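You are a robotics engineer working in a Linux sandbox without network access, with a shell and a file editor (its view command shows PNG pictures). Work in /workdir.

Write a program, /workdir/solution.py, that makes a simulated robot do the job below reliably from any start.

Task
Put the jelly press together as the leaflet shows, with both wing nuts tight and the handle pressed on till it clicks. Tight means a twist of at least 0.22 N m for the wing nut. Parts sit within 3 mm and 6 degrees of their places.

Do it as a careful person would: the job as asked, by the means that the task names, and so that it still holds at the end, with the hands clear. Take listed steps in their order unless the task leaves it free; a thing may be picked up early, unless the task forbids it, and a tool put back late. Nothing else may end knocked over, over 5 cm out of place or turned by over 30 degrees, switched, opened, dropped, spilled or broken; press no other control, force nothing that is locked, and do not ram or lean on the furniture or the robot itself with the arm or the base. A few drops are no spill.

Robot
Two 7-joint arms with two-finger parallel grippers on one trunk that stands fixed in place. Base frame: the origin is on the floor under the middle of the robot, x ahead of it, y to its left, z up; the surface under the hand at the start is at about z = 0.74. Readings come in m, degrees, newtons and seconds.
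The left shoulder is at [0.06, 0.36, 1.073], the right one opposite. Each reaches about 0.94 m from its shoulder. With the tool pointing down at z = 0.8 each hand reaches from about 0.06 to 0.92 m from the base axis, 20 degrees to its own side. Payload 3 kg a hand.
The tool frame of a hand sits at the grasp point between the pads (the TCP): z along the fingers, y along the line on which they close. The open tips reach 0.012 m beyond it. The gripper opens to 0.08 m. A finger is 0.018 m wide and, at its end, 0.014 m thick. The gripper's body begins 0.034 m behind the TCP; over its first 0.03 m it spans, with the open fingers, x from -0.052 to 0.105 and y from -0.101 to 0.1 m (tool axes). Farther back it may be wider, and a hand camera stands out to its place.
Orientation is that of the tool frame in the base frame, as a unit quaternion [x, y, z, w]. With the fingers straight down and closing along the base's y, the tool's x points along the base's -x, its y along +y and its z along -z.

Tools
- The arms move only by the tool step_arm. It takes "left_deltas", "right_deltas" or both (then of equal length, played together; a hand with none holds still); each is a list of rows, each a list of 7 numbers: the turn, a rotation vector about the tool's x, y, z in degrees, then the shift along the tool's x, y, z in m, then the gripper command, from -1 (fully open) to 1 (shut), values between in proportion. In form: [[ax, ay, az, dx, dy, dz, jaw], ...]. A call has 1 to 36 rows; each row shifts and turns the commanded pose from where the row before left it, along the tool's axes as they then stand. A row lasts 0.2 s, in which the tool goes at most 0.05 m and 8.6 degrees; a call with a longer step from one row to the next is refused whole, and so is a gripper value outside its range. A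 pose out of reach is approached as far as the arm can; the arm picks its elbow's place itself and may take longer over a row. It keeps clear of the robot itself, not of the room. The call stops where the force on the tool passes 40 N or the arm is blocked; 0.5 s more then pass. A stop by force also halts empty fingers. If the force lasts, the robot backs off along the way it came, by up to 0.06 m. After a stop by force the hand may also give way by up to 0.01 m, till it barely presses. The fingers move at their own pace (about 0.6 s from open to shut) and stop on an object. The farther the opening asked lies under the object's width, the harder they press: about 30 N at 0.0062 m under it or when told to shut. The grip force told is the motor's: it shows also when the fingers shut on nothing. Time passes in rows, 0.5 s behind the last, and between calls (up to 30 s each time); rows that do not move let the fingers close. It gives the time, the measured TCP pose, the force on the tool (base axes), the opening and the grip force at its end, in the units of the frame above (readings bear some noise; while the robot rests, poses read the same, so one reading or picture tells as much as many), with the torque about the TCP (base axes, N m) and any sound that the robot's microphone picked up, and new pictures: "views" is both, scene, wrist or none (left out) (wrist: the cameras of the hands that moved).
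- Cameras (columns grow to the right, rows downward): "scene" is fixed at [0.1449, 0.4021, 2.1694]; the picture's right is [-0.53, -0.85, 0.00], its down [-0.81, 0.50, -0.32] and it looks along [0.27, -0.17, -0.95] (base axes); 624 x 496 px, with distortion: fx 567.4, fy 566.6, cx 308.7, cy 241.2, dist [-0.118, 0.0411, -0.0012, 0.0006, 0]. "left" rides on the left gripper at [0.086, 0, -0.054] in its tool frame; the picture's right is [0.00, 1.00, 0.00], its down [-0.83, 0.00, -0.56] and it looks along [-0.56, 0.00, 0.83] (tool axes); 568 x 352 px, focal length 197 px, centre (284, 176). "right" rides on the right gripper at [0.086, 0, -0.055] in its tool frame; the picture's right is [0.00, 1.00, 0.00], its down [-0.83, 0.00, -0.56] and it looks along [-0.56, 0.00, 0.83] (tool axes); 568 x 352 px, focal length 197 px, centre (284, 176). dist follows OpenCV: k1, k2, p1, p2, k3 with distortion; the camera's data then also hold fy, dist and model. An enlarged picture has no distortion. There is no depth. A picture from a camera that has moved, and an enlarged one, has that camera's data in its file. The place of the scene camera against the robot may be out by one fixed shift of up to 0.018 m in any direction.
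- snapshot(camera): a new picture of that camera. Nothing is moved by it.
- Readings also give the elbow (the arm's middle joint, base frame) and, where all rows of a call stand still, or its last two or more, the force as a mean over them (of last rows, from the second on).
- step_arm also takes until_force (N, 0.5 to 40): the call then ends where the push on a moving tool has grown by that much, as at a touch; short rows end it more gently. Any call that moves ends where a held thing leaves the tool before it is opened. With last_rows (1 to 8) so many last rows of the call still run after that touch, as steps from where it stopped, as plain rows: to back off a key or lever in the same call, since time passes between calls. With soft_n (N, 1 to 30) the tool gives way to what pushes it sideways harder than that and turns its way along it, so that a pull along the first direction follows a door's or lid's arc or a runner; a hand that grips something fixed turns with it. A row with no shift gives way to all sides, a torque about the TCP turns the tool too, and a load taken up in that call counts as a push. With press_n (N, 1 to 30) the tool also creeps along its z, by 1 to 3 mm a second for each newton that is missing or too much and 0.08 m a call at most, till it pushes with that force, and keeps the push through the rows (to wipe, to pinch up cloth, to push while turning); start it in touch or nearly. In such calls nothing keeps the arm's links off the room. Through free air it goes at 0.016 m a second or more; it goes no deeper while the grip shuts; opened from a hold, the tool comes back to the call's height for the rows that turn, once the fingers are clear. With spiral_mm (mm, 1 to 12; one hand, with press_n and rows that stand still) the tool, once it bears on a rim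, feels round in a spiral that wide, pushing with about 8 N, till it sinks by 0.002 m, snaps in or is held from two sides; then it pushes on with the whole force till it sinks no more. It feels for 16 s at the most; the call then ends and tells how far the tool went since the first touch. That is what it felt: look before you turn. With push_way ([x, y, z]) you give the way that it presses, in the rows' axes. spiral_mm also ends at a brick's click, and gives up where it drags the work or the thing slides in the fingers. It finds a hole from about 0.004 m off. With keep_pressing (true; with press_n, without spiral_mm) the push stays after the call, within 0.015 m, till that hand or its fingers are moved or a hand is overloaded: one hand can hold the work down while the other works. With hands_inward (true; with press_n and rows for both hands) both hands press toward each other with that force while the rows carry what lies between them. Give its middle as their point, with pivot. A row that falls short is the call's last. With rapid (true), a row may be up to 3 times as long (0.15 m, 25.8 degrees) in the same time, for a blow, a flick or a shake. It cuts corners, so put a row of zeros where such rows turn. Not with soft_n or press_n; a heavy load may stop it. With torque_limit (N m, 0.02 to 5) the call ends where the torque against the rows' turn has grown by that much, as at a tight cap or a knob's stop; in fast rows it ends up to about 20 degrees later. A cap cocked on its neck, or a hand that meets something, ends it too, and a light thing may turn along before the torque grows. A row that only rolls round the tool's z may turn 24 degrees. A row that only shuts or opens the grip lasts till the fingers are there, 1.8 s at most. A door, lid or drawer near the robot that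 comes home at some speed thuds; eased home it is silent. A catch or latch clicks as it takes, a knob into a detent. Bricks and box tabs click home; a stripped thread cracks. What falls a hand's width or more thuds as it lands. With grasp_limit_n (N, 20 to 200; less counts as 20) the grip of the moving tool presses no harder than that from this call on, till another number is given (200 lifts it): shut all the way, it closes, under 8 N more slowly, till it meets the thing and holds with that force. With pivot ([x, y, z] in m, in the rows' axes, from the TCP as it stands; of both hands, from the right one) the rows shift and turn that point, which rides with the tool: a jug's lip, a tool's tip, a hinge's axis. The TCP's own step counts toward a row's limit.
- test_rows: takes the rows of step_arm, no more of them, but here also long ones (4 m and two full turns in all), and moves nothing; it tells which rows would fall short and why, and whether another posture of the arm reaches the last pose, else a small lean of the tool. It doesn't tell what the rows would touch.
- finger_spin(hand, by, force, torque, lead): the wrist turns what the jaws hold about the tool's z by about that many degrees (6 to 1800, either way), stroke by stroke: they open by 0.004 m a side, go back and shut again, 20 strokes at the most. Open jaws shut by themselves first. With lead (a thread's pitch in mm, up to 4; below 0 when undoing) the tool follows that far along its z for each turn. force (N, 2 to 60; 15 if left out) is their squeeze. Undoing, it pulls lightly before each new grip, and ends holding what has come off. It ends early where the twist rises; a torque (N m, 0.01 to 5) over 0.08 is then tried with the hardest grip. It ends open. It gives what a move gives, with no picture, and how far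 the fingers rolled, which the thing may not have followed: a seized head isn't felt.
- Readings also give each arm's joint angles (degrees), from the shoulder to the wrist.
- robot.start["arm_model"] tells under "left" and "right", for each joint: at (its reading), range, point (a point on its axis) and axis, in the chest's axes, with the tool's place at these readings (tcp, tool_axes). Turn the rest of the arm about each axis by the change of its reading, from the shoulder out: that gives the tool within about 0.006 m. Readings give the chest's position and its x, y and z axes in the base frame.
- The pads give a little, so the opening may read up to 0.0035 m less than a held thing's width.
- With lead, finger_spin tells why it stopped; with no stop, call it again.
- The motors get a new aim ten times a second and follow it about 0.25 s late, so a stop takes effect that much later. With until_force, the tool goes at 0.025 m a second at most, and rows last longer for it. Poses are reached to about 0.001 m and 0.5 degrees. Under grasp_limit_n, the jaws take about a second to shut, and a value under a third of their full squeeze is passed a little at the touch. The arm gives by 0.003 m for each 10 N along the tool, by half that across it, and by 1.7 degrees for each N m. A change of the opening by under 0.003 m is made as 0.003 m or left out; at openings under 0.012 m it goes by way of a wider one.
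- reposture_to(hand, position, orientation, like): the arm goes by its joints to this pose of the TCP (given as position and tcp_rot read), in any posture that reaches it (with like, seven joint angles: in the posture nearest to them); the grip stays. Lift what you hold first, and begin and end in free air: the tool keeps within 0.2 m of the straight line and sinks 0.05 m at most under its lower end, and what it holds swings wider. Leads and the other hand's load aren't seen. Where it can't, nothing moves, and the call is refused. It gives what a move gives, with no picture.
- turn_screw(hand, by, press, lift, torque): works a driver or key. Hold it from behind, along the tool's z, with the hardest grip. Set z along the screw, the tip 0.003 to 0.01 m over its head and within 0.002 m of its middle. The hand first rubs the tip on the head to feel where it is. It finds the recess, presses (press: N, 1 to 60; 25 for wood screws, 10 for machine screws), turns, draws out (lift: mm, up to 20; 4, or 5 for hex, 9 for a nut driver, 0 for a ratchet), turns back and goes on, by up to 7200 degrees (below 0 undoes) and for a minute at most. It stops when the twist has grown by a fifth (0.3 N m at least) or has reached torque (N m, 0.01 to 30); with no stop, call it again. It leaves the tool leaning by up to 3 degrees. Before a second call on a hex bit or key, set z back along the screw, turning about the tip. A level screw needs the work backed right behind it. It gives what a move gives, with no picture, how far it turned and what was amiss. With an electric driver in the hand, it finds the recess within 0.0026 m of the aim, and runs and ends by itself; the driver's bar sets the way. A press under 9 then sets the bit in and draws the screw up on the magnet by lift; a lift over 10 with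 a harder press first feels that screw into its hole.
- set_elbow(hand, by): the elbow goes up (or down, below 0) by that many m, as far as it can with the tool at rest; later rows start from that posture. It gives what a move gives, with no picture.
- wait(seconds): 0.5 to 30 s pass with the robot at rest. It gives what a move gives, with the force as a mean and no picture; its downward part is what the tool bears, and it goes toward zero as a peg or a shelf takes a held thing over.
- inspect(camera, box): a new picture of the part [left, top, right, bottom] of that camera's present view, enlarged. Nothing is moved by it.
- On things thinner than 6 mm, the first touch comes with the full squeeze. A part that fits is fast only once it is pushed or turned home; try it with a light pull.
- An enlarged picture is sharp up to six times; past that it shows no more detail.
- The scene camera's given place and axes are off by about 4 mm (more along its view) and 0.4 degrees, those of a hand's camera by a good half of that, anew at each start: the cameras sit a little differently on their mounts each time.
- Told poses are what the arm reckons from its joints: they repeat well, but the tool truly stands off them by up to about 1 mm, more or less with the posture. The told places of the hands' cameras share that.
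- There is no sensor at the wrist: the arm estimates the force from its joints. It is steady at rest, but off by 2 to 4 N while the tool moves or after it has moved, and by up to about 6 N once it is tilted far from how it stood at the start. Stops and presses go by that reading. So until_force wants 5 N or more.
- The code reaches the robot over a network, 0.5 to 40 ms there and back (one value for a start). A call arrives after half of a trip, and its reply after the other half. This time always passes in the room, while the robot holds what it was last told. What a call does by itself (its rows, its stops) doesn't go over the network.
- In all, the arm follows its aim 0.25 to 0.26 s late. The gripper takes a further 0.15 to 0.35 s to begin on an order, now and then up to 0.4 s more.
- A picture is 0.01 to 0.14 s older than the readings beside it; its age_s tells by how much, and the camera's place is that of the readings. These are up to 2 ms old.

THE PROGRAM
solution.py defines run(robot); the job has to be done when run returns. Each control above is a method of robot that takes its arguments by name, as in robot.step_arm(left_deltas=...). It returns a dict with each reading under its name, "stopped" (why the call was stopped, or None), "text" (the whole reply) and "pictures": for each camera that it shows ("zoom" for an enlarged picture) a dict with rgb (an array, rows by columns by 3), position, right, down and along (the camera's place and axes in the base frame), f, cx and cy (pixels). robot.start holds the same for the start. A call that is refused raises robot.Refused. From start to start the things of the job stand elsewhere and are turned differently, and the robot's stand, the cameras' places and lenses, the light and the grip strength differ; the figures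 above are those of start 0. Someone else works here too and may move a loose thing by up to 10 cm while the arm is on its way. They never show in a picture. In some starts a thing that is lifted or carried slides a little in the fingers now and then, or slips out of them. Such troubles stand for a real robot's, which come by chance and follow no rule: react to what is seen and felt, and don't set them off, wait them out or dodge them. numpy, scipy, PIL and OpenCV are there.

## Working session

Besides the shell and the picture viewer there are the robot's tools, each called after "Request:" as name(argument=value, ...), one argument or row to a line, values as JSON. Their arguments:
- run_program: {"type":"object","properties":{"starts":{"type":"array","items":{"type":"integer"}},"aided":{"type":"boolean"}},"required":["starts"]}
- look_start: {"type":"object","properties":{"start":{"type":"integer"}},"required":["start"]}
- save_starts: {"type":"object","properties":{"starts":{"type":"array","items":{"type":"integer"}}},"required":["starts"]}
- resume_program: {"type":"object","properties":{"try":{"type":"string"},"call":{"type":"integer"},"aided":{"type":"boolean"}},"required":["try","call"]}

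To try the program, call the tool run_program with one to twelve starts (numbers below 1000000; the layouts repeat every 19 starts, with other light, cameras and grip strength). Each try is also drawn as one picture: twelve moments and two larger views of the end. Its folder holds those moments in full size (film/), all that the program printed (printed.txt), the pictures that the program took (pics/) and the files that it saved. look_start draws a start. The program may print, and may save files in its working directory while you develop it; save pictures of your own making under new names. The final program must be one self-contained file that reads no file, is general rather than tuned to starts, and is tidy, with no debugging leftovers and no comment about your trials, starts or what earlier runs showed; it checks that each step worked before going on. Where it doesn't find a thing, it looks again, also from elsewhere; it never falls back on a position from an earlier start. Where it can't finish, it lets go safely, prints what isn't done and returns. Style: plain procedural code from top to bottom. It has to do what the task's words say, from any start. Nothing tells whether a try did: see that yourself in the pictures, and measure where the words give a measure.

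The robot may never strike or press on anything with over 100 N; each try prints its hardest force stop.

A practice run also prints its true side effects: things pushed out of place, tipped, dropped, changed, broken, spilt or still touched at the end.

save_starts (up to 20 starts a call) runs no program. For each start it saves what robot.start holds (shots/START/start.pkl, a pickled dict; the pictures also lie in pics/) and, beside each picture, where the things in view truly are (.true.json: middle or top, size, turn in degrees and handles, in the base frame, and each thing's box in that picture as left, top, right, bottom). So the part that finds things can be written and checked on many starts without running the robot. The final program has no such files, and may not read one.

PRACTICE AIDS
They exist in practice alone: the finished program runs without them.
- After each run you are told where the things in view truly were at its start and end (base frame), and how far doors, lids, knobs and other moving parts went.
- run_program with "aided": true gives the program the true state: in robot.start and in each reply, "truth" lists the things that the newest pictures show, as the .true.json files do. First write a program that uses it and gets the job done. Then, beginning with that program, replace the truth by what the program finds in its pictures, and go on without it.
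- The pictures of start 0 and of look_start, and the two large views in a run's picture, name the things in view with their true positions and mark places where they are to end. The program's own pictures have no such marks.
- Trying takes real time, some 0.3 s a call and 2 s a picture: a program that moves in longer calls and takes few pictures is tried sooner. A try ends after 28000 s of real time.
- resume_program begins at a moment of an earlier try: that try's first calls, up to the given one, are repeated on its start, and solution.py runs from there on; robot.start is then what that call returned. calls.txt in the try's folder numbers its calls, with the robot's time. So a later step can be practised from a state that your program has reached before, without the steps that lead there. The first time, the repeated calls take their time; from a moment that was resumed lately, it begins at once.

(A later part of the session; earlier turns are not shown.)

```bash
cd /workdir; cat parts/g_room.py parts/h_move.py parts/i_look.py
```

```text
# ---------------------------------------------------------------- keeping clear of things

CELL = 0.002
MAP_CORNER = np.array([-0.1, -1.0])


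def box_points(low, high, spacing):
    """Points all over the faces of a box (mm)."""
    lines = [np.linspace(a, b, math.ceil((b - a) / spacing) + 1) for a, b in zip(low, high)]
    points = np.stack(np.meshgrid(*lines), -1).reshape(-1, 3)
    return points[((points == low) | (points == high)).any(1)] * MM


BODY = np.vstack([box_points(low, high, 14) for low, high in (
    ((-23, -102, -62), (23, 102, -34)), ((-33, -102, -105), (33, 102, -62)), ((-53, -14, -85), (-23, 14, -47)),
    ((75, -13, -78), (111, 13, -45)), ((33, -13, -115), (100, 13, -65)), ((-48, -48, -200), (48, 48, -105)))])


def finger_points(opening):
    inner = opening / 2 / MM
    points = np.vstack([box_points((-x, inner + near, back), (x, inner + far, front), 6)
                        for x, near, far, back, front in ((9.5, 0, 14.5, -7, 12), (11, 2, 21, -18, -7), (13, 6, 28, -34, -18))])
    return np.vstack([points, points * [1, -1, 1]])


def height_maps(job, without=None):
    """How high the table, the things on it and the arms' feet reach, with all of them widened by some mm."""
    heights = np.full((1000, 750), TABLE, np.float32)
    cover = triangles([thing for thing in job.things if thing is not without and thing.pose is not None])
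    corners = np.round((cover[..., :2] - MAP_CORNER) / CELL * 16).astype(np.int32)
    tops = cover[..., 2].max(1)
    for k in np.argsort(tops):
        cv2.fillConvexPoly(heights, corners[k], float(tops[k]), cv2.LINE_8, 4)
    for arm in job.arms:
        cv2.circle(heights, ((arm.shoulder[:2] - MAP_CORNER) / CELL).astype(int).tolist(), 45, 1.2, -1)
    maps = {}
    for before, margin in zip((0, 2, 4, 6, 20, 40), (2, 4, 6, 20, 40, 60)):
        size = margin - before + 1
        heights = maps[margin] = cv2.dilate(heights, cv2.getStructuringElement(cv2.MORPH_ELLIPSE, (size, size)))
    return maps


def headroom(heights, points):
    """How far the lowest of each row of points is over a height map."""
    cells = np.clip(np.round((points[..., :2] - MAP_CORNER) / CELL).astype(int), 0, np.array(heights.shape[::-1]) - 1)
    return (points[..., 2] - heights[cells[..., 1], cells[..., 0]]).min(-1)


def arm_room(maps, arm, angles):
    """How far the wrist and the forearm are over everything. The forearm bulges toward the other arm."""
    tools, joints, axes = chain(arm, angles)
    along, inward = axes[:, 4], axes[:, 5] * -arm.sign * np.sign(arm.axes[5, 1])
    along = along * np.sign(np.sum(along * (joints[:, 5] - joints[:, 3]), 1, keepdims=True))

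    def balls(*places):
        return np.stack([joints[:, 5] - back * along + aside * inward for back, aside in places], 1)

    thick = np.concatenate([balls((0, 0), (0, 0.04), (0, 0.08), (0.18, 0.045), (0.23, 0), (0.28, 0), (0.33, 0)),
                            carried(tools, np.array([[0, 0, -0.2], [0, 0, -0.25]]))], 1)
    return np.minimum(headroom(maps[60], thick) - 0.06, headroom(maps[40], balls((0.06, 0.09), (0.1, 0.085), (0.14, 0.075))) - 0.05)


def bulk(arm):
    """Points on the hand and on what it holds, in the tool frame."""
    points = [BODY, finger_points(0.04 * (1 - arm.jaw))]
    if arm.load:
        corners = arm.load.kind.shape.points / MM
        points.append(apply(arm.grip, box_points(corners.min(0), corners.max(0), 20)))
    return np.vstack(points)


def raised(pose, points, level):
    """A pose lifted till all its points are over a level."""
    return shift(z=max(0, level - apply(pose, points)[:, 2].min())) @ pose


def route(job, arm, goal):
    """The joint angles of stops on a way through free air, from straight over the hand to straight over a goal."""
    maps, points, here = height_maps(job, arm.load), bulk(arm), tool_pose(job, arm)
    levels = np.arange(0.86, 1.11, 0.03)
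    seeds = job.now[arm.side + "_joint angles"], solve(arm, goal[None])[0][0]
    ends = []
    for pose, seed in zip((here, goal), seeds):
        angles, reached = solve(arm, np.array([raised(pose, points, level) for level in levels]), [seed] * len(levels))
        ends.append(angles[reached])
    pairs = sorted(np.ndindex(len(ends[0]), len(ends[1])), key=lambda pair: sum(pair) + max(pair))
    for detour in (False, True):
        for first, last in pairs:
            stops = [ends[0][first], (ends[0][first] + ends[1][last]) / 2, ends[1][last]]
            if detour:
                middle = raised(chain(arm, stops[1][None])[0][0], points, 1.1)
                out = middle[:2, 3] - arm.shoulder[:2]
                middle[:2, 3] = arm.shoulder[:2] + 0.5 * out / np.linalg.norm(out)
                stops[1] = solve(arm, middle[None], stops[1][None])[0][0]
            path = np.vstack([np.linspace(a, b, 2 + int(np.abs(a - b).max() / 2)) for a, b in zip(stops, stops[1:])])
            swept = carried(chain(arm, path)[0], points)
            if swept[..., 2].min() > 0.85 and min(headroom(maps[20], swept).min(), arm_room(maps, arm, path).min()) > 0.015:
                return stops if detour or np.abs(stops[0] - stops[2])[:6].max() > 45 else stops[::2]
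    raise Setback(f"the {arm.side} arm has no free way")


# ---------------------------------------------------------------- moving

class Setback(Exception):
    """Something didn't work and has to be looked at again."""


def tool_pose(job, arm):
    return frame(job.now[arm.side + "_position"], Rotation.from_quat(job.now[arm.side + "_tcp_rot"]).as_matrix())


def opening(job, arm):
    return job.now[arm.side + "_width"]


def command(job, arm, control, **arguments):
    """Calls a control that moves an arm, and keeps track of what its hand holds."""
    try:
        job.now.update(control(**arguments))
    except job.robot.Refused as refusal:
        raise Setback(f"a move was refused: {refusal}")
    trace(job, arm, control, arguments)  #DEV
    job.sounds += [line for line in job.now["text"].splitlines() if line.startswith("heard")]
    if arm.load:
        arm.load.pose = tool_pose(job, arm) @ arm.grip
        if opening(job, arm) < max(arm.span - 0.005, arm.span * 0.4):
            lost, arm.load, arm.aim = arm.load, None, None
            lost.pose, lost.found = None, False
            raise Setback(f"the {lost.kind.name} slipped out of the fingers")
    return job.now["stopped"]


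def play(job, arm, rows, **options):
    return command(job, arm, job.robot.step_arm, **{arm.side + "_deltas": rows}, views="none", **options)


def slide_to(job, arm, goal, step=0.03, **options):
    """Moves the tool straight to a pose. Gives the reason if it was stopped."""
    here = tool_pose(job, arm)
    if arm.aim is not None:  # rows go on from the last aim, round which the readings scatter
        here = arm.aim @ to_pose(to_twist(inverse(arm.aim) @ here) / 3)
    way = to_twist(inverse(here) @ goal)
    count = min(36, math.ceil(max(np.linalg.norm(way[:3]) / step, np.linalg.norm(way[3:]) / 7, 1)))
    rows = [[*way[3:] / count, *apply(turn(*-way[3:] * k / count), way[:3] / count), arm.jaw] for k in range(count)]
    stop = play(job, arm, np.array(rows).tolist(), **options)
    arm.aim = None if stop or apart(tool_pose(job, arm), goal)[0] > 0.004 else goal
    return stop


def go_to(job, arm, goal, step=0.03, **options):
    if slide_to(job, arm, goal, step, **options) or apart(tool_pose(job, arm), goal)[0] > 0.008:
        raise Setback(f"the {arm.side} hand didn't get through")


def rise(job, arm, height, step=0.02):
    go_to(job, arm, shift(z=height) @ tool_pose(job, arm), step)


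def wrist_angle(job, arm):
    """How far the last joint is from the middle of its range, counted about the tool's z."""
    return (job.now[arm.side + "_joint angles"][6] - arm.limits[6].mean()) * round(arm.axes[6] @ arm.tool[:3, 2])


def roll(job, arm, angle, step=20, **options):
    """Turns the tool about its z. Gives the reason if it was stopped."""
    count = math.ceil(abs(angle) / step + 0.001)
    stop = play(job, arm, [[0, 0, angle / count, 0, 0, 0, arm.jaw]] * count, **options)
    arm.aim = None if stop or arm.aim is None else arm.aim @ turn(z=angle)
    return stop


def set_jaws(job, arm, width):
    arm.jaw = float(np.clip(1 - width / 0.04, -1, 1))
    play(job, arm, [[0, 0, 0, 0, 0, 0, arm.jaw]])


def swing_to(job, arm, angles):
    pose, arm.aim = chain(arm, angles[None])[0][0], None
    if command(job, arm, job.robot.reposture_to, hand=arm.side, position=pose[:3, 3].tolist(), like=angles.tolist(),
               orientation=Rotation.from_matrix(pose[:3, :3]).as_quat().tolist()):
        raise Setback(f"the {arm.side} arm was stopped on its way")


def travel(job, arm, goal, down=True):
    """Goes up, across and down to a pose, with the other arm out of the way."""
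    for other in job.arms:
        if other is not arm and apart(tool_pose(job, other), other.park)[0] > 0.03:
            travel_alone(job, other, other.park, True)
    travel_alone(job, arm, goal, down)


def travel_alone(job, arm, goal, down):
    first, *stops = route(job, arm, goal)
    height = chain(arm, first[None])[0][0, 2, 3] - tool_pose(job, arm)[2, 3]
    if height > 0.004:
        rise(job, arm, height)
    for angles in stops:
        swing_to(job, arm, angles)
    if down and apart(tool_pose(job, arm), goal)[0] > 0.004:
        go_to(job, arm, goal)


# ---------------------------------------------------------------- looking

SURE = 1.12  # the score from which a thing counts as seen in a whole picture
FAIR, SHARP = 0.55, 0.8  # supports in an enlarged picture: the thing is there, and no other pose need be tried
RACK_SEATS = [shift(x, y, 0.018) for y in (-0.093, -0.031, 0.031, 0.093) for x in (-0.03, 0.03)]
VANTAGES = [[(0.39, 0.36, 1.19, 0), (0.42, 0.02, 1.19, 0)],
            [(0.55, 0.45, 1.17, -40), (0.58, 0.12, 1.17, 30)],
            [(0.36, 0.56, 1.17, 0), (0.62, 0.30, 1.15, -85)]]


def make_things():
    """A thing that sits in another has that one as its host, and a seat in the host's frame."""
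    kinds = make_kinds()
    things = [SimpleNamespace(kind=kinds[name], shape=kinds[name].shape, grasps=copy.deepcopy(kinds[name].grasps),
                              pose=None, found=False, host=None, seat=None)
              for name in ["base", "leaflet", "rack", "pan", "beam", "rest", "ram", "hoop", "cup", "handle", "nut", "nut"]
              + ["stave"] * 8]
    for stave, seat in zip(things[-8:], RACK_SEATS):
        stave.host, stave.seat = things[2], seat
    return things


def named(job, *names):
    return [thing for thing in job.things if thing.kind.name in names]


def group(job, host):
    return [host] + [thing for thing in job.things if thing.host is host]


def joined(things):
    """One shape of things of a group, in the frame of their host."""
    return mesh(*[(apply(np.eye(4) if thing.host is None else thing.seat, thing.shape.points), thing.shape.faces,
                   thing.shape.colours) for thing in things])


def note(job, host, pose):
    """Notes where a thing is, with all that sits in it."""
    for thing in group(job, host):
        thing.pose, thing.found = pose if thing is host else pose @ thing.seat, True


def cover_of(job, but):
    return triangles([thing for thing in job.things if thing.found and not any(thing is other for other in but)])


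def corners_of(things):
    return np.vstack([apply(thing.pose, thing.shape.points) for thing in things])


def look(job, arm, points=None, margin=0.012):
    """A picture by a hand's camera, enlarged round some points if they are given."""
    tool = tool_pose(job, arm)
    if points is None:
        picture = job.robot.snapshot(camera=arm.side)["pictures"][arm.side]
    else:
        lens = arm.lens
        pixels, depths = project(lens, apply(inverse(tool @ lens.camera @ arm.mount @ inverse(lens.camera)), points))
        low, high = np.clip([pixels.min(0), pixels.max(0)], 0, lens.size)
        half = lens.size / 2 * np.clip(np.max((high - low + 2 * margin * lens.focus / depths.mean()) / lens.size), 0.17, 1)
        middle = np.clip((low + high) / 2, half, lens.size - half)
        picture = job.robot.inspect(camera=arm.side, box=np.r_[middle - half, middle + half].round(1).tolist())["pictures"]["zoom"]
    view = make_view(picture, arm.mount, tool, opening(job, arm))
    keep(job, arm, picture, view)  #DEV
    if arm.white is None:
        arm.white = table_colour(view)
    view.odds = colour_odds(view, arm.white)
    return view


def calibrate(job, arm):
    """Finds a camera's true place on its hand."""
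    tool = tool_pose(job, arm)
    mount, support = camera_mount(look(job, arm, apply(tool, pad_lines().reshape(-1, 3)), 0.02), tool)
    say(arm.side, "mount", mount[:3, 3] * 1000, support)  #DEV
    arm.mount = arm.mount @ mount
    arm.calibrated = support > 0.85


def hunches(job, views, thing):
    if thing.kind.name == "leaflet":
        return leaflet_guesses(views)
    beam, = named(job, "beam")
    if thing.kind.name == "rest" and beam.found:
        return [shift(*beam.pose[:2, 3], TABLE) @ turn(z=heading(beam.pose[:, 0]))]
    return [] if thing.pose is None else [thing.pose]


def locate(job, views):
    """Checks that the things are where they were, and searches for the others."""
    hosts = [thing for thing in job.things if thing.host is None and not any(arm.load is thing for arm in job.arms)]
    for thing in [thing for thing in hosts if thing.found]:
        members = group(job, thing)
        match = judge(views, joined(members), thing.kind, thing.pose, cover_of(job, members))
        if match.score < SURE:
            for member in members:
                member.found = False
        elif apart(match.pose, thing.pose)[0] > 0.003:
            note(job, thing, match.pose)
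    for thing in [thing for thing in hosts if not thing.found]:
        match = search(views, joined(group(job, thing)), thing.kind, cover_of(job, []), job.outline, hunches(job, views, thing))
        say("search", thing.kind.name, match.score, match.support, match.pose)  #DEV
        if match.score > (SURE if thing.kind.grasps else 0.8):
            note(job, thing, match.pose)


def survey(job, wanted):
    """Looks over the table from more and more places till the wanted things are found."""
    views = []
    for places in VANTAGES:
        for arm in [arm for arm in job.arms if not arm.load]:
            set_jaws(job, arm, 0.08)
            for x, y, z, yaw in places:
                travel(job, arm, shift(x, y * arm.sign, z) @ turn(z=yaw * arm.sign) @ DOWN)
                if not arm.calibrated:
                    calibrate(job, arm)
                views.append(look(job, arm))
        if job.outline is None:
            job.outline = cv2.convexHull(np.float32(np.vstack([table_outline(view) for view in views])))[:, 0]
        locate(job, views)
        sketch(job, views, "survey")  #DEV
        if all(thing.found for thing in wanted):
            return


def look_at(job, arm, thing):
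    """Finds a thing exactly from close by."""
    host = thing.host or thing
    members = group(job, host)
    shape, cover = joined(members), cover_of(job, members)
    view = look(job, arm, corners_of(members), 0.02)
    match = best_match([view], shape, host.kind, [host.pose], cover)
    say("look_at", thing.kind.name, match.score, match.support, delta(host.pose, match.pose))  #DEV
    if match.support < SHARP:
        match = search([view], shape, host.kind, cover, job.outline, [match.pose])
        say("  again", match.score, match.support, delta(host.pose, match.pose))  #DEV
    if match.support < FAIR:
        view = look(job, arm)
        match = search([view], shape, host.kind, cover, job.outline)
        say("  wide", match.score, match.support, match.pose)  #DEV
        if match.score < SURE:
            raise Setback(f"the {thing.kind.name} isn't where it was")
    note(job, host, match.pose)
    if thing.host:
        thing.pose, support = fit([view], thing.shape, thing.pose, cover_of(job, [thing]), [0.001, 0.001, 0.0003, 0.3, 0.3, 1], 0.001)
        say("  own", support, delta(host.pose @ thing.seat, thing.pose))  #DEV
        if support < 0.5:
            thing.host, thing.pose, thing.found = None, None, False
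            raise Setback(f"the {thing.kind.name} isn't in the {host.kind.name}")
    sketch(job, [view], "look_" + thing.kind.name)  #DEV
```

```bash
cd /workdir; cat parts/j_plan.py parts/k_work.py
```

```text
# ---------------------------------------------------------------- choosing arms and grasps

CARRY_COST = 6


def make_place(host, seat, guides=(), kind=None):
    """Where a thing is to go: a seat in a host's frame and the things that guide it in, or a pose on the table."""
    depth, drop, rise = kind.fit if kind else (0.0, 0.0, 0.03)
    slack = 0.008 if kind and kind.name == "handle" else 0.003
    return SimpleNamespace(host=host, seat=seat, guides=guides, depth=depth, drop=drop, rise=rise, slack=slack)


def pose_of(place):
    return place.seat if place.host is None else place.host.pose @ place.seat


def grasp_costs(job, maps, kind, grasps, poses):
    """What it costs each arm to hold a thing with each grasp at rows of poses, and which pose of a row is cheapest.

    Both by row, arm and grasp."""
    tools = np.array([poses @ grasp.pose for grasp in grasps])
    costs = np.full((len(job.arms), *tools.shape[:3]), np.inf)
    own = np.full(tools.shape[:3], np.inf)
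    slants = np.degrees(np.arccos(np.clip(np.sum(poses[..., :3, 2] * poses[:, :1, :3, 2], -1), -1, 1)))
    for k, grasp in enumerate(grasps):
        usable = (tools[k, ..., 2, 2] < 0.1) & (np.abs(tools[k, ..., 2, 1]) < 0.45)
        fingers, body = carried(tools[k][usable], finger_points(grasp.opening)), carried(tools[k][usable], BODY)
        free = (headroom(maps[2], fingers) > 0.001) & (headroom(maps[4], body) > 0.003)
        tight = 2.0 * (headroom(maps[6], fingers) < 0.001) + 1.5 * (headroom(maps[20], body) < 0.005)
        own[k][usable] = np.where(free, tight, np.inf)
        own[k] += grasp.cost + grasp.lying * (poses[..., 2, 2] < 0.7) + slants / 10 + 2 * (1 + tools[k, ..., 2, 2])
    low = tools[np.isfinite(own)]
    high = low.copy()
    high[:, 2, 3] = np.where(low[:, 2, 3] > 0.81, np.maximum(low[:, 2, 3] + kind.fit[2] + 0.025, 1.02), 0.92)
    for k, arm in enumerate(job.arms if len(low) else ()):
        angles, reached = solve(arm, low)
        lifted, cleared = solve(arm, high, angles)
        spare = np.minimum(np.minimum(angles, lifted) - arm.limits[:, 0], arm.limits[:, 1] - np.maximum(angles, lifted)).min(1)
        strain = np.maximum(0, 20 - spare) / 10 + np.linalg.norm(low[:, :2, 3] - arm.shoulder[:2] - [0.45, 0], axis=1)
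        strain += np.abs(angles[:, 6]) / 400
        costs[k][np.isfinite(own)] = np.where(reached & cleared & (arm_room(maps, arm, angles) > 0), strain, np.inf)
    costs = (costs + own).transpose(2, 0, 1, 3)
    return costs.min(3), costs.argmin(3)


def free_spots(job, maps, kind):
    """Bare spots of the table where a thing can be put down, to the left, ahead and to the right."""
    bare = np.zeros(maps[2].shape, np.uint8)
    cv2.fillConvexPoly(bare, ((job.outline - MAP_CORNER) / CELL).astype(np.int32), 1)
    room = cv2.distanceTransform(bare & (maps[2] < TABLE + 0.001), cv2.DIST_L2, 3) * CELL
    room -= np.linalg.norm(kind.shape.points[:, :2], axis=1).max()
    y, x = np.indices(room.shape) * CELL + MAP_CORNER[::-1, None, None]
    spots = []
    for side in (0.33, 0, -0.33):
        best = np.argmax(np.minimum(room, 0.1) - 0.25 * np.hypot(x - 0.5, y - side) - (room < 0.02))
        spots.append((x.flat[best], y.flat[best]))
    return spots


def relay_places(job, maps, thing):
    """Places where a thing can wait to be taken with another grasp or by the other arm."""
    kind = thing.kind
    if kind.name == "stave":
        rack, = named(job, "rack")
        empty = [seat for seat in RACK_SEATS if not any(other.seat is seat and other.host is rack for other in job.things)]
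        places = [make_place(rack, seat, ("rack",), kind) for seat in empty]
    else:
        places = []
    for rest, yaws in kind.rests[:2]:
        places += [make_place(None, shift(x, y, TABLE) @ turn(z=yaw) @ rest)
                   for x, y in free_spots(job, maps, kind) for yaw in yaws[::3]]
    return places


def landings(kind, pose):
    """The poses in which a thing may be let go on the table. A nut rights itself from a slant."""
    slants = (0, 15, -15, 25, -25) if kind.name == "nut" else (0,)
    poses = np.array([pose @ twin @ turn(x=slant) for slant in slants for twin in kind.twins])
    poses[:, 2, 3] += apply(pose, kind.shape.points)[:, 2].min() - carried(poses, kind.shape.points)[..., 2].min(1)
    return poses


def plan(job, thing, place):
    """The first carry on the cheapest way of a thing to its place, with up to two halts. With no place, to any halt."""
    kind, maps = thing.kind, height_maps(job, thing)
    holder = next((arm for arm in job.arms if arm.load is thing), None)
    grasps = thing.grasps + ([SimpleNamespace(**{**vars(holder.grasp), "pose": inverse(holder.grip)})] if holder else [])
    ends = np.array([thing.pose @ kind.twins, (shift(z=place.drop) @ pose_of(place) if place else thing.pose) @ kind.twins])
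    (source, target), (source_twin, target_twin) = grasp_costs(job, maps, kind, grasps, ends)
    target[:, [not (place and grasp.final) for grasp in grasps]] = np.inf
    if holder:
        source[:] = np.inf
        source[[arm is holder for arm in job.arms], -1] = 0
    places, totals, poses, choices = [place], (source + target)[None], ends[1:], target_twin[None]
    if totals.min() > CARRY_COST + 3:
        halts = relay_places(job, maps, thing)
        arrivals = np.array([landings(kind, pose_of(halt)) for halt in halts])
        arrive, arrive_twin = grasp_costs(job, maps, kind, grasps, arrivals)
        leave = grasp_costs(job, maps, kind, grasps, arrivals[:, :len(kind.twins)])[0]
        onward = (leave + target).min((1, 2)) + CARRY_COST
        onward = np.minimum(onward, ((leave[:, None] + arrive).min((2, 3)) + onward + CARRY_COST).min(1))
        places, poses, choices = places + halts, [*poses, *arrivals], np.vstack([choices, arrive_twin])
        totals = np.vstack([totals, source + arrive + (onward[:, None, None] if place else 0)])
    where, who, how = np.unravel_index(np.argmin(totals), totals.shape)
    if totals.min() == np.inf:
        return SimpleNamespace(cost=np.inf)
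    return SimpleNamespace(cost=totals.min(), thing=thing, arm=job.arms[who], grasp=grasps[how], place=places[where],
                           start=ends[0][source_twin[who, how]] @ grasps[how].pose,
                           twin=inverse(shift(z=places[where].drop) @ pose_of(places[where])) @ poses[where][choices[where, who, how]])


# ---------------------------------------------------------------- taking and putting

TOUCH, TWIST = 8, 0.8  # the force (N) that ends a gentle move, and the twist (N m) that ends the turning of a nut
WING_TIPS, FORK = 0.054, 0.026  # openings that clear a nut's wings, and that clear only its hub


def nearest_twin(kind, pose, like):
    return min(pose @ kind.twins, key=lambda twin: apart(twin, like)[1])


def take(job, carry):
    """Picks a thing up. Gives False if it has moved so far that the carry needs a new plan."""
    arm, thing, grasp = carry.arm, carry.thing, carry.grasp
    set_jaws(job, arm, grasp.opening)
    travel(job, arm, shift(z=0.07) @ carry.start)
    look_at(job, arm, thing)
    pose = nearest_twin(thing.kind, thing.pose, carry.start @ inverse(grasp.pose))
    goal = pose @ grasp.pose
    distance, angle = apart(goal, carry.start)
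    if distance > 0.015 or angle > 15:
        return False
    nudge = pose[:3, :3] @ grasp.nudge
    for height in (0.035, 0):
        go_to(job, arm, shift(z=height) @ shift(*-0.003 * nudge) @ goal, 0.005, until_force=TOUCH)
    view = look(job, arm, corners_of([thing]))
    seen, support = fit([view], thing.shape, pose, cover_of(job, [thing]), [0.001, 0.001, 0.001, 1, 1, 1], 0.0015)
    say("  between", support, delta(pose, seen))  #DEV
    sketch(job, [view], "between_" + thing.kind.name)  #DEV
    if support < 0.5:
        raise Setback(f"the {thing.kind.name} isn't between the fingers")
    if nudge.any():
        go_to(job, arm, shift(*0.002 * nudge) @ goal, 0.003)
        pose = tool_pose(job, arm) @ inverse(grasp.pose)
    set_jaws(job, arm, 0)
    say("gripped", thing.kind.name, grasp.width * 1000, opening(job, arm) * 1000, delta(goal, tool_pose(job, arm)))  #DEV
    if not -0.005 < opening(job, arm) - grasp.width < 0.004 or opening(job, arm) < 0.001:
        set_jaws(job, arm, grasp.opening)
        raise Setback(f"the fingers missed the {thing.kind.name}")
    arm.load, arm.grasp, arm.grip, arm.span = thing, grasp, inverse(tool_pose(job, arm)) @ pose, opening(job, arm)
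    thing.host = None
    rise(job, arm, 0.02, 0.005)
    return True


def sight_load(job, arm, view, error):
    """Finds how the held thing sits in the fingers, also where it has slid or swung in them."""
    thing, tool, cover = arm.load, tool_pose(job, arm), cover_of(job, [arm.load])
    spread = [0.003, 0.0007, 0.002, 2, 5, 1.5]
    pose, support = fit([view], thing.shape, thing.pose, cover, spread, error, tool)
    say("  load", support, delta(tool, pose @ inverse(arm.grip)))  #DEV
    if support < 0.7:
        for drop, swing in [(drop, swing) for drop in (0, 0.005, 0.01) for swing in (0, -8, 8, -18, 18, -30, 30)]:
            other = fit([view], thing.shape, shift(z=-drop) @ tool @ turn(y=swing) @ arm.grip, cover, spread, 0.003, tool)
            if other[1] > support + 0.03:
                pose, support = other
        say("  load again", support, delta(tool, pose @ inverse(arm.grip)))  #DEV
    if support < 0.4:
        raise Setback(f"the {thing.kind.name} doesn't show in the fingers")
    thing.pose, arm.grip = pose, inverse(tool) @ pose


def sight_place(job, place, view, error):
    """Finds exactly where a seat is, from the things round it, unless they are hidden."""
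    guides = [thing for thing in group(job, place.host) if thing.kind.name in place.guides]
    shape, cover = joined(guides), cover_of(job, guides)
    if len(edge_points(view, shape, place.host.pose, cover)[0]) < 40:
        return
    pose, support = fit([view], shape, place.host.pose, cover, [0.006, 0.006, 0.0007, 0.1, 0.1, 2], error,
                        shift(*pose_of(place)[:3, 3]))
    say("  place", support, delta(pose_of(place), pose @ place.seat))  #DEV
    if support < 0.4:
        raise Setback(f"the {place.host.kind.name} isn't where it was")
    note(job, place.host, pose)


def tool_goal(carry, height=0.0):
    """Where the tool has to be for the held thing to be some way over its place."""
    return shift(z=height) @ pose_of(carry.place) @ carry.twin @ inverse(carry.arm.grip)


def height_over(job, carry):
    return tool_pose(job, carry.arm)[2, 3] - tool_goal(carry)[2, 3]


def take_aim(job, carry, error):
    """Looks at the held thing and at its place. Gives False if it has shifted so far that the carry needs a new plan."""
    arm, thing, place = carry.arm, carry.thing, carry.place
    view = look(job, arm, np.vstack([corners_of([thing]), apply(pose_of(place), thing.shape.points)]))
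    sight_load(job, arm, view, error)
    if place.host:
        sight_place(job, place, view, error)
    sketch(job, [view], "aim_" + thing.kind.name)  #DEV
    distance, angle = apart(inverse(arm.grip), carry.grasp.pose)
    return distance < 0.006 and angle < 8


def catch_thread(job, carry):
    """Turns a nut that bears on its stud, and tries with a light pull whether the thread has taken it."""
    arm = carry.arm
    go_to(job, arm, tool_goal(carry, height_over(job, carry) - 0.0015))
    for _ in range(3):
        roll(job, arm, 80, 10, torque_limit=0.6)
        go_to(job, arm, (tool_pose(job, arm) if arm.aim is None else arm.aim) @ shift(z=0.0003))
    here = tool_pose(job, arm)
    slide_to(job, arm, shift(z=0.007) @ here, 0.001, until_force=7)
    lifted = tool_pose(job, arm)[2, 3] - here[2, 3]
    say("  pull", lifted * 1000, job.now[arm.side + "_contact_force"], height_over(job, carry) * 1000)  #DEV
    return lifted < 0.003


def put(job, carry):
    """Brings the held thing to its place, lowers it in and lets go. Gives False if the carry needs a new plan."""
    arm, thing, place = carry.arm, carry.thing, carry.place
    screwed = place.host and thing.kind.name == "nut"
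    travel(job, arm, tool_goal(carry, place.rise), down=False)
    if not take_aim(job, carry, 0.005):
        return False
    go_to(job, arm, tool_goal(carry, max(place.rise, height_over(job, carry))))
    go_to(job, arm, tool_goal(carry, place.rise), 0.02)
    for aside in ((0, 0), (0, 0), (1, 0), (-1, 0), (0, 1), (0, -1)):
        if screwed:
            roll(job, arm, -120 - wrist_angle(job, arm))
            carry.twin = turn(z=heading((inverse(pose_of(place)) @ thing.pose)[:, 0]))
        if place.host and not take_aim(job, carry, 0.002):
            return False
        offset = shift(*np.array(aside) * 0.0012)
        go_to(job, arm, offset @ tool_goal(carry, place.depth + 0.005), 0.01)
        say("  above", delta(tool_goal(carry, place.depth + 0.005), tool_pose(job, arm)))  #DEV
        slide_to(job, arm, offset @ tool_goal(carry, place.drop or -0.002), 0.002, until_force=TOUCH)
        say("  down", delta(tool_goal(carry), tool_pose(job, arm)), job.now[arm.side + "_contact_force"])  #DEV
        if catch_thread(job, carry) if screwed else not place.host or height_over(job, carry) < place.drop + place.slack:
            break
        rise(job, arm, place.rise - height_over(job, carry), 0.01)
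    else:
        raise Setback(f"the {thing.kind.name} doesn't go in")
    arm.load = None
    if not place.host:
        thing.pose = pose_of(place)
    set_jaws(job, arm, arm.grasp.opening)
    rise(job, arm, 0.06)
    return True


def sight_seat(job, arm, thing, place, guess):
    """Looks at a thing in its seat. Gives its pose in the seat's frame."""
    thing.pose = guess
    view = look(job, arm, corners_of([thing]), 0.02)
    sight_place(job, place, view, 0.002)
    thing.pose, support = fit([view], thing.shape, guess, cover_of(job, [thing]), [0.002, 0.002, 0.003, 3, 3, 5], 0.003)
    say("  seated", support, delta(nearest_twin(thing.kind, pose_of(place), guess), thing.pose))  #DEV
    sketch(job, [view], "seated_" + thing.kind.name)  #DEV
    if support < 0.5:
        thing.host, thing.found = None, False
        raise Setback(f"the {thing.kind.name} doesn't show in its seat")
    return inverse(pose_of(place)) @ thing.pose


def check_seat(job, carry):
    """Notes a thing as fitted if it shows in its seat. If not, it stays loose where it is."""
    thing, place = carry.thing, carry.place
    screwed = thing.kind.name == "nut"
    seen = sight_seat(job, carry.arm, thing, place, thing.pose if screwed else pose_of(place) @ carry.twin)
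    twist = 0 if screwed or len(thing.kind.twins) > 8 else apart(nearest_twin(thing.kind, seen, np.eye(4)), np.eye(4))[1]
    if np.linalg.norm(seen[:2, 3]) > 0.0025 or seen[2, 3] > (0.01 if screwed else place.slack) or max(tilt(seen), twist) > 5:
        raise Setback(f"the {thing.kind.name} doesn't sit right")
    thing.host, thing.seat = place.host, place.seat @ shift(z=seen[2, 3]) @ turn(z=heading(seen[:, 0])) if screwed else place.seat
    note(job, place.host, place.host.pose)


# ---------------------------------------------------------------- making fast

def straight_over(job, arm, place, height):
    """The pose of a tool that points down from some height over a place, turned as it now is."""
    return shift(*apply(pose_of(place), [0, 0, height])) @ turn(z=heading(tool_pose(job, arm)[:, 0]) + 180) @ DOWN


def hover(job, arm, part, place, width, height):
    """Brings the open hand over a fitted part and looks at it."""
    set_jaws(job, arm, width)
    point = apply(pose_of(place), [0, 0, height])
    if np.linalg.norm(tool_pose(job, arm)[:3, 3] - point) > 0.06:
        travel(job, arm, shift(*point) @ turn(z=heading(point - arm.shoulder)) @ DOWN)
    sight_seat(job, arm, part, place, part.pose)


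def wind_back(job, arm, wings):
    """Rolls the hand back till its fingers stand on both sides of a nut's wings. Gives the stroke that it then has."""
    across = heading((inverse(tool_pose(job, arm)) @ wings)[:, 0]) + wrist_angle(job, arm)
    first = (across + 155) % 180 - 155
    roll(job, arm, first - wrist_angle(job, arm))
    return min(130 - first, 225)


def tighten(job, arm, nut, place):
    """Runs a nut down with the fingers as a fork against its wings, half a turn at a time, till the twist stops it twice."""
    hover(job, arm, nut, place, WING_TIPS, 0.075)
    stroke = wind_back(job, arm, nut.pose)
    go_to(job, arm, straight_over(job, arm, place, 0.053))
    go_to(job, arm, straight_over(job, arm, place, 0.023), 0.005, until_force=TOUCH)
    for _ in range(22):
        set_jaws(job, arm, FORK)
        tight = roll(job, arm, stroke, 12, torque_limit=TWIST)
        if tight:
            roll(job, arm, -15)
            tight = roll(job, arm, 40, 4, torque_limit=TWIST)
        wings = tool_pose(job, arm) @ turn(z=-45) @ DOWN
        if tight:
            roll(job, arm, -10)
        set_jaws(job, arm, WING_TIPS)
        if tight:
            break
        stroke = wind_back(job, arm, wings)
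    rise(job, arm, 0.04)
    seen = sight_seat(job, arm, nut, place, frame(pose_of(place)[:3, 3], wings[:3, :3]))
    nut.seat = place.seat @ shift(z=max(0, seen[2, 3])) @ turn(z=heading(seen[:, 0]))
    if not tight or seen[2, 3] > 0.002:
        raise Setback("the nut isn't tight")


def press_home(job, arm, handle, place):
    """Presses the handle down with the shut fingers till it clicks."""
    hover(job, arm, handle, place, 0.05, 0.075)
    go_to(job, arm, straight_over(job, arm, place, 0.06))
    set_jaws(job, arm, 0)
    for force in (24, 30, 36):
        slide_to(job, arm, straight_over(job, arm, place, 0.01), 0.002, until_force=force)
        say("  press", force, delta(straight_over(job, arm, place, 0.04), tool_pose(job, arm)), str(job.sounds))  #DEV
        go_to(job, arm, straight_over(job, arm, place, 0.05), 0.01)
        clicked = any("snap" in sound or "click" in sound for sound in job.sounds)
        if clicked:
            break
    rise(job, arm, 0.03)
    set_jaws(job, arm, 0.05)
    if sight_seat(job, arm, handle, place, handle.pose)[2, 3] > 0.002 or not clicked:
        raise Setback("the handle hasn't clicked home")
```

```bash
cd /workdir; cat parts/l_steps.py; cat dev/devpart.py; cat build.py; cat dev/lib.py; cat dev/sub.py; cat dev/mkresume.py; nproc; free -g
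```

```text
# ---------------------------------------------------------------- the job

def begin(robot):
    job = SimpleNamespace(robot=robot, now=dict(robot.start), things=make_things(), outline=None, sounds=[],
                          arms=[make_arm(robot.start, side) for side in ("left", "right")])
    for arm in job.arms:
        arm.lens = make_view(robot.start["pictures"][arm.side], np.eye(4), np.eye(4), 0.08)
        arm.lens.camera = inverse(tool_pose(job, arm)) @ arm.lens.camera
        arm.lens.eye = arm.lens.camera[:3, 3]
    return job


def leaflet_steps(job):
    """The parts and their places, in the leaflet's order."""
    base, = named(job, "base")
    steps = [("cup", shift(0, -0.118, 0.010), ("base",)), ("pan", shift(z=0.064), ("base",))]
    steps += [("stave", turn(z=angle) @ shift(0.047, 0, 0.080), ("pan",)) for angle in (0, 180, 45, 135, 225, 315, 90, 270)]
    steps += [("hoop", shift(z=0.144), ("stave",)), ("ram", shift(z=0.080), ("stave", "hoop")), ("beam", shift(z=0.198), ("base",))]
    steps += [("nut", shift(x, 0, 0.214), ("base", "beam")) for x in (-0.095, 0.095)] + [("handle", shift(z=0.249), ("beam",))]
    return [(name, make_place(base, seat, guides, named(job, name)[0].kind)) for name, seat, guides in steps]


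def recover(job, name):
    """Backs the hands off and looks over the table again."""
    for arm in job.arms:
        if tool_pose(job, arm)[2, 3] < 1.05:
            rise(job, arm, 0.04, 0.01)
    survey(job, named(job, "base", name))


def fitted(job, name, place):
    """The part that sits in a place, if there is one."""
    return next((thing for thing in named(job, name)
                 if thing.host is place.host and np.allclose(thing.seat[:2, 3], place.seat[:2, 3], atol=0.005)), None)


def next_carry(job, name, place):
    loose = [arm.load for arm in job.arms if arm.load]
    loose = loose or [thing for thing in named(job, name) if thing.found and thing.host is not place.host]
    if not loose or not place.host.found:
        raise Setback(f"the {name if place.host.found else 'base'} isn't in sight")
    carry = min([plan(job, thing, place) for thing in loose[:3]], key=lambda carry: carry.cost)
    if carry.cost == np.inf:
        raise Setback(f"no hand can bring the {name} to its place")
    say("PLAN", name, carry.cost, carry.arm.side, carry.grasp.width * 1000, carry.grasp.cost, carry.place is place, carry.start)  #DEV
    return carry


def do_step(job, name, place):
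    """Brings a part to its place, by as many carries as it takes, and makes it fast. Tells whether that worked."""
    lost, arm = False, job.arms[0]
    job.sounds.clear()
    for _ in range(12):
        carry = None
        try:
            if lost:
                recover(job, name)
            lost = False
            checkpoint(job)  #DEV
            if not fitted(job, name, place):
                carry = next_carry(job, name, place)
                arm = carry.arm
                if (arm.load or take(job, carry)) and put(job, carry) and carry.place.host:
                    check_seat(job, carry)
            part = fitted(job, name, place)
            if part:
                checkpoint(job)  #DEV
                if name == "nut":
                    tighten(job, arm, part, place)
                if name == "handle":
                    press_home(job, arm, part, place)
                return True
        except Setback as setback:
            print(f"Looking again: {setback}.")
            say("SETBACK", str(setback))  #DEV
            lost = True
            if carry:  # other grasps get their turn
                (arm.grasp if arm.load else carry.grasp).cost += 1.5
    return False


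def clear_away(job):
    """Puts down what a hand still holds, and parks both hands."""
    for arm in sorted(job.arms, key=lambda arm: -tool_pose(job, arm)[2, 3]):
        try:
            if arm.load:
                carry = plan(job, arm.load, None)
                if carry.cost < np.inf:
                    put(job, carry)
            travel_alone(job, arm, arm.park, True)
        except Setback as setback:
            print(f"While clearing away: {setback}.")


def assemble(job):
    steps = leaflet_steps(job)
    steps = [step for k, step in enumerate(steps) if not fitted(job, *step) or k == getattr(job, "redo", None)]  #DEV
    while steps and do_step(job, *steps[0]):
        steps.pop(0)
    clear_away(job)
    print("Not done: " + ", ".join(name for name, _ in steps) if steps else "The press is put together.")


def run(robot):
    job = begin(robot)
    for arm in job.arms:
        rise(job, arm, 1.17 - tool_pose(job, arm)[2, 3])
    survey(job, job.things)
    assemble(job)


# ---- development only
import pickle, time
COUNT = SimpleNamespace(calls=0, pics=0, sketches=0, t0=time.process_time())
def fmt(a):
    if isinstance(a, np.ndarray) and a.shape == (4, 4): return f"[{a[0,3]:.4f} {a[1,3]:.4f} {a[2,3]:.4f} h{heading(a[:,0]):.0f} t{tilt(a):.0f}]"
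    if isinstance(a, (np.ndarray, list, tuple)): return "(" + " ".join(f"{x:.1f}" for x in a) + ")"
    if isinstance(a, (float, np.floating)): return f"{a:.2f}"
    return str(a)
def say(*a):
    open("log.txt", "a").write(f"{COUNT.calls:4d} " + " ".join(fmt(x) for x in a) + "\n")
def delta(a, b):
    t = to_twist(inverse(a) @ b)
    return np.r_[t[:3] * 1000, t[3:]]
def trace(job, arm, control, arguments):
    COUNT.calls += 1
    n = job.now; s = arm.side
    extra = {k: v for k, v in arguments.items() if k in ("until_force", "press_n", "torque_limit", "spiral_mm", "soft_n")}
    rows = arguments.get(s + "_deltas")
    open("trace.txt", "a").write(f"{COUNT.calls:4d} t{n['clock']:.0f} {s} {len(rows) if rows else 'swing'} {extra or ''} {fmt(tool_pose(job, arm))} w{n[s+'_width']*1000:.1f} g{n[s+'_grip_force']} F{fmt(n[s+'_contact_force'])} T{n[s+'_torque']} q{[round(x) for x in n[s+'_joint angles']]} {n['stopped'] or ''}\n")
    open("texts.txt", "a").write(f"{COUNT.calls:4d} {n['text']}\n")
    if n["stopped"] and "as much as was asked" not in n["stopped"]: say("  STOP", n["stopped"][:110])
    for l in n["text"].splitlines():
        if l.startswith("heard"): say("  HEARD", l)
def keep(job, arm, picture, view):
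    COUNT.calls += 1; COUNT.pics += 1
    view.number = COUNT.calls
    p = dict(picture); p["state"] = {k: v for k, v in job.now.items() if k not in ("text", "arm_model", "pictures", "truth")}
    p["side"], p["mount"], p["white"] = arm.side, arm.mount, arm.white
    p["things"] = [(t.kind.name, t.pose, t.found, t.host and t.host.kind.name, t.seat, t is arm.load) for t in job.things]
    pickle.dump(p, open(f"p{COUNT.calls:04d}.pkl", "wb"))
def sketch(job, views, name):
    from PIL import Image
    for v in views:
        im = cv2.resize(v.rgb, None, fx=1.5, fy=1.5, interpolation=cv2.INTER_CUBIC)
        for t in job.things:
            if t.found and in_picture(v, project(v, apply(t.pose, t.shape.points))[0]).any():
                p = project(v, edge_points(v, t.shape, t.pose, cover_of(job, [t]), 3)[0])[0]
                p = np.round((p + .5) * 1.5 - .5).astype(int); im[p[:, 1], p[:, 0]] = (255, 0, 255)
        cv2.putText(im, f"{v.number} {name}", (3, 14), 0, 0.5, (255, 255, 0))
        Image.fromarray(im).save(f"s{v.number:04d}_{name}.jpg", quality=92)
def checkpoint(job):
    if not hasattr(COUNT, "start"):
        COUNT.start = {k: v for k, v in job.robot.start.items() if k != "truth"}
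        COUNT.start["pictures"] = {c: dict(p, rgb=np.zeros_like(p["rgb"])) for c, p in COUNT.start["pictures"].items()}
    index = lambda items, x: next((k for k, y in enumerate(items) if y is x), None)
    S = dict(start=COUNT.start, outline=job.outline, now={k: v for k, v in job.now.items() if k not in ("arm_model", "pictures", "truth")},
             things=[dict({k: v for k, v in t.__dict__.items() if k not in ("kind", "shape", "grasps")}, host=index(job.things, t.host)) for t in job.things],
             arms=[dict(mount=a.mount, white=a.white, calibrated=a.calibrated, jaw=a.jaw, grip=a.grip, span=a.span, load=index(job.things, a.load),
                        grasp=index(a.load.grasps, a.grasp) if a.load else None) for a in job.arms])
    pickle.dump(S, open(f"c{COUNT.calls:04d}.pkl", "wb"))
import glob,sys,re
src=''.join(open(f).read() for f in sorted(glob.glob('/workdir/parts/[a-z]_*.py')))
if len(sys.argv)>1 and sys.argv[1]=='final':
    src=''.join(l for l in src.splitlines(True) if '#DEV' not in l)
else:
    src+=open('/workdir/dev/devpart.py').read()
    for extra in sys.argv[1:]: src+=open(extra).read()
open('/workdir/solution.py','w').write(src); compile(src,'solution.py','exec'); print(len(src.splitlines()),'lines')
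import pickle,glob,os,json,time,sys
for f in sorted(glob.glob('/workdir/parts/[a-z]_*.py')): exec(compile(open(f).read(),f,'exec'))
from PIL import Image
def state_tool(st,hand): return frame(st[hand+'_position'],Rotation.from_quat(st[hand+'_tcp_rot']).as_matrix())
def load(path,hand=None,mount=np.eye(4)):
    p=pickle.load(open(path,'rb')); hand=hand or ('left' if 'left' in os.path.basename(path) else 'right')
    st=p['state']; v=make_view(p,mount,state_tool(st,hand),st[hand+'_width']); v.name=path.split('/')[-2][4:]+'/'+os.path.basename(path)[:-4]; v.truth=p.get('truth'); v.side=hand; v.tool=state_tool(st,hand)
    return v
def draw(v,items,scale=1,cover=np.zeros((0,3,3)),text=''):
    im=cv2.resize(v.rgb,None,fx=scale,fy=scale,interpolation=cv2.INTER_CUBIC)
    for shape,pose in items:
        p=project(v,edge_points(v,shape,pose,cover,3/scale)[0])[0]
        p=np.round((p+.5)*scale-.5).astype(int); im[p[:,1],p[:,0]]=(255,0,255)
    cv2.putText(im,getattr(v,'name','')+' '+text,(3,12),0,0.4,(255,0,255)); return im
def sheet(ims,cols=3,out='/workdir/tmp/s.png'):
    h=max(i.shape[0] for i in ims);w=max(i.shape[1] for i in ims); rows=(len(ims)+cols-1)//cols; S=np.zeros((rows*h,cols*w,3),np.uint8)
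    for k,im in enumerate(ims): S[k//cols*h:k//cols*h+im.shape[0],k%cols*w:k%cols*w+im.shape[1]]=im
    Image.fromarray(S).save(out)
def truths(start):
    T={}
    for c in ['scene','left','right']:
        for t in json.load(open(f'/workdir/shots/{start%19}/pics/000_{c}.true.json'))['things']: T[(t['name'],tuple(t['centre']))]=t
    return list(T.values())
def loadp(path):
    """a picture saved by the dev run, with the things as the program then believed them"""
    p=pickle.load(open(path,'rb')); st=p['state']; h=p['side']
    v=make_view(p,p['mount'],state_tool(st,h),st[h+'_width']); v.name=path.split('/')[-2]+'/'+os.path.basename(path)[:-4]; v.tool=state_tool(st,h); v.white=p['white']
    job=SimpleNamespace(things=make_things(),arms=[])
    for t,(n,pose,found,host,seat,held) in zip(job.things,p['things']):
        t.pose,t.found,t.seat,t.held=pose,found,seat,held; t.host=named(job,host)[0] if host else None
    if v.white is not None: v.odds=colour_odds(v,v.white)
    return v,job
PAL={"table":(200,200,200),"green":(0,160,0),"grey":(90,90,140),"paper":(255,255,255),"blue":(0,0,255),"wood":(255,170,60),"black":(60,60,60),"brown":(140,60,0),"brass":(255,255,0),"red":(255,0,0)}
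def oddsim(v): return sum(v.odds[k][...,None]*np.array(c) for k,c in PAL.items()).astype(np.uint8)
def loadc(path):
    S=pickle.load(open(path,'rb')); job=begin(SimpleNamespace(start=S['start'])); job.outline=S['outline']; job.now.update(S['now'])
    for t,d in zip(job.things,S['things']): t.__dict__.update(d); t.host=None if d['host'] is None else job.things[d['host']]
    for a,d in zip(job.arms,S['arms']):
        a.__dict__.update(d)
        if a.load is not None: a.load=job.things[a.load]; a.grasp=a.load.grasps[a.grasp or 0]
    return job
def fmt(a):
    return f"[{a[0,3]:.4f} {a[1,3]:.4f} {a[2,3]:.4f} h{heading(a[:,0]):.0f} t{tilt(a):.0f}]"
def topview(job,text='',tools=()):
    cov=triangles([t for t in job.things if t.pose is not None]); col=np.concatenate([t.shape.colours for t in job.things if t.pose is not None])
    im=np.full((480,760,3),200,np.uint8); px=lambda p:np.stack([380-p[...,1]*500,560-p[...,0]*500],-1)
    cv2.polylines(im,[px(job.outline).astype(np.int32)],True,(0,0,0))
    for k in np.argsort(cov[...,2].max(1)): cv2.fillConvexPoly(im,np.round(px(cov[k])*16).astype(np.int32),PAL.get(col[k],(120,120,120)),cv2.LINE_8,4)
    for T in tools:
        for p in px(apply(T,BODY)).astype(int): cv2.circle(im,tuple(p.tolist()),0,(255,0,255))
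    for s in(1,-1): cv2.circle(im,tuple(px(np.array([0.06,0.36*s])).astype(int).tolist()),int(0.79*500),(90,90,90))
    cv2.putText(im,text,(3,14),0,0.5,(0,0,0)); return im
def why(job,t,P=None):
    maps=height_maps(job,t); k=t.kind; P=t.pose if P is None else P
    print(k.name,fmt(P))
    for g in t.grasps:
      for tw in k.twins[:8]:
        T=(P@tw@g.pose)[None]
        if T[0,2,2]>0.1 or abs(T[0,2,1])>.45: continue
        f=headroom(maps[2],carried(T,finger_points(g.opening)))[0]; b=headroom(maps[4],carried(T,BODY))[0]
        H=T.copy(); H[0,2,3]=max(1.02,T[0,2,3]+k.fit[2]+.025) if T[0,2,3]>.81 else .92
        ik=[]
        for arm in job.arms: q,ok=solve(arm,T); ik.append(f"{arm.side[0]}{int(ok[0])}{int(solve(arm,H,q)[1][0])}{int(arm_room(maps,arm,q)[0]>0)}")
        if f>-0.005: print(f'   w{g.width*1e3:.0f} lean {180-tilt(T[0]):.0f} cam{heading(T[0,:,0]):.0f} z{T[0,2,0]:.1f} f{f*1e3:.0f} b{b*1e3:.0f}',*ik)
def at_call(r,c):
    return loadc([x for x in sorted(glob.glob(f'/workdir/runs/{r}/c0*.pkl')) if int(x[-8:-4])<=c][-1])
def layout(s):
    job=begin(SimpleNamespace(start=pickle.load(open(f'/workdir/shots/{s}/start.pkl','rb'))))
    job.outline,P=pickle.load(open(f'/workdir/tmp/lay{s}.pkl','rb'))
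    for t,(p,f) in zip(job.things,P): t.pose,t.found=p,f
    return job
def build_up(job,n):
    for name,place in leaflet_steps(job)[:n]:
        t=[t for t in named(job,name) if t.host is not place.host][0]; t.host,t.seat=place.host,place.seat; t.pose=pose_of(place)
def sub(f,a,b,n=1):
    s=open('/workdir/parts/'+f).read(); assert s.count(a)>=1,(f,a); open('/workdir/parts/'+f,'w').write(s.replace(a,b) if n==0 else s.replace(a,b,n))
def func(f,name,new):
    """replaces a top-level function"""
    import re
    s=open('/workdir/parts/'+f).read(); i=s.index('\ndef '+name+'(')+1; m=re.search(r'\n\n\n(?=\S)',s[i:]); j=i+m.start()+1 if m else len(s)
    open('/workdir/parts/'+f,'w').write(s[:i]+new.strip('\n')+'\n'+s[j:] if new else s[:i]+s[j+2:])
# mkresume.py RUN CALL [START]: embeds the job's state at a call in dev/resume.py
import sys,glob,pickle,base64,zlib,re,numpy as np,os
r=glob.glob('/workdir/runs/'+sys.argv[1]+'*')[0]; call=int(sys.argv[2]); start=int(re.findall(r'start(\d+)',r)[0])
if os.path.exists(f'{r}/c{call:04d}.pkl'): S=pickle.load(open(f'{r}/c{call:04d}.pkl','rb'))
else:
    st=pickle.load(open(f'/workdir/shots/{start}/start.pkl','rb'))
    for c in list(st['pictures']): st['pictures'][c]['rgb']=np.zeros_like(st['pictures'][c]['rgb'])
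    P=[pickle.load(open(f,'rb')) for f in sorted(glob.glob(r+'/p0*.pkl')) if int(f[-8:-4])<=call]
    names=[t[0] for t in P[-1]['things']]
    S=dict(start=st,outline=pickle.load(open(f'/workdir/tmp/lay{start%19}.pkl','rb'))[0],
           things=[dict(pose=t[1],found=t[2],host=names.index(t[3]) if t[3] else None,seat=t[4]) for t in P[-1]['things']],
           arms=[dict(mount=p['mount'],white=p['white'],calibrated=True) for p in ([q for q in P if q['side']==s][-1] for s in('left','right'))])
S['call']=call
open('/workdir/dev/resume.py','w').write('\nSTATE='+repr(base64.b64encode(zlib.compress(pickle.dumps(S))).decode())+'''
def resume(robot):
    import base64,zlib
    S=pickle.loads(zlib.decompress(base64.b64decode(STATE))); COUNT.calls=S['call']; COUNT.start=S['start']
    job=begin(SimpleNamespace(start=S['start'])); job.robot=robot; job.outline=S['outline']
    job.now.update(S.get('now',{})); job.now.update(robot.start)
    if 'now' not in S: job.now.update(robot.wait(seconds=0.5)); COUNT.calls+=1
    for t,d in zip(job.things,S['things']): t.__dict__.update(d); t.host=None if d['host'] is None else job.things[d['host']]
    for a,d in zip(job.arms,S['arms']):
        a.jaw=1-opening(job,a)/0.04; a.__dict__.update(d)
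        if a.load is not None: a.load=job.things[a.load]; a.grasp=a.load.grasps[a.grasp]
    return job
def weigh(job,arm,label):
    r=job.robot.wait(seconds=1); COUNT.calls+=1; job.now.update(r); say(label,r[arm.side+'_mean force'],np.array(r[arm.side+'_torque'])*100,'w',opening(job,arm)*1000,'g',r[arm.side+'_grip_force'])
def run(robot):
    assemble(resume(robot))
''')
2
               total        used        free      shared  buff/cache   available
Mem:               3           0           3           0           0           3
Swap:              0           0           0
```

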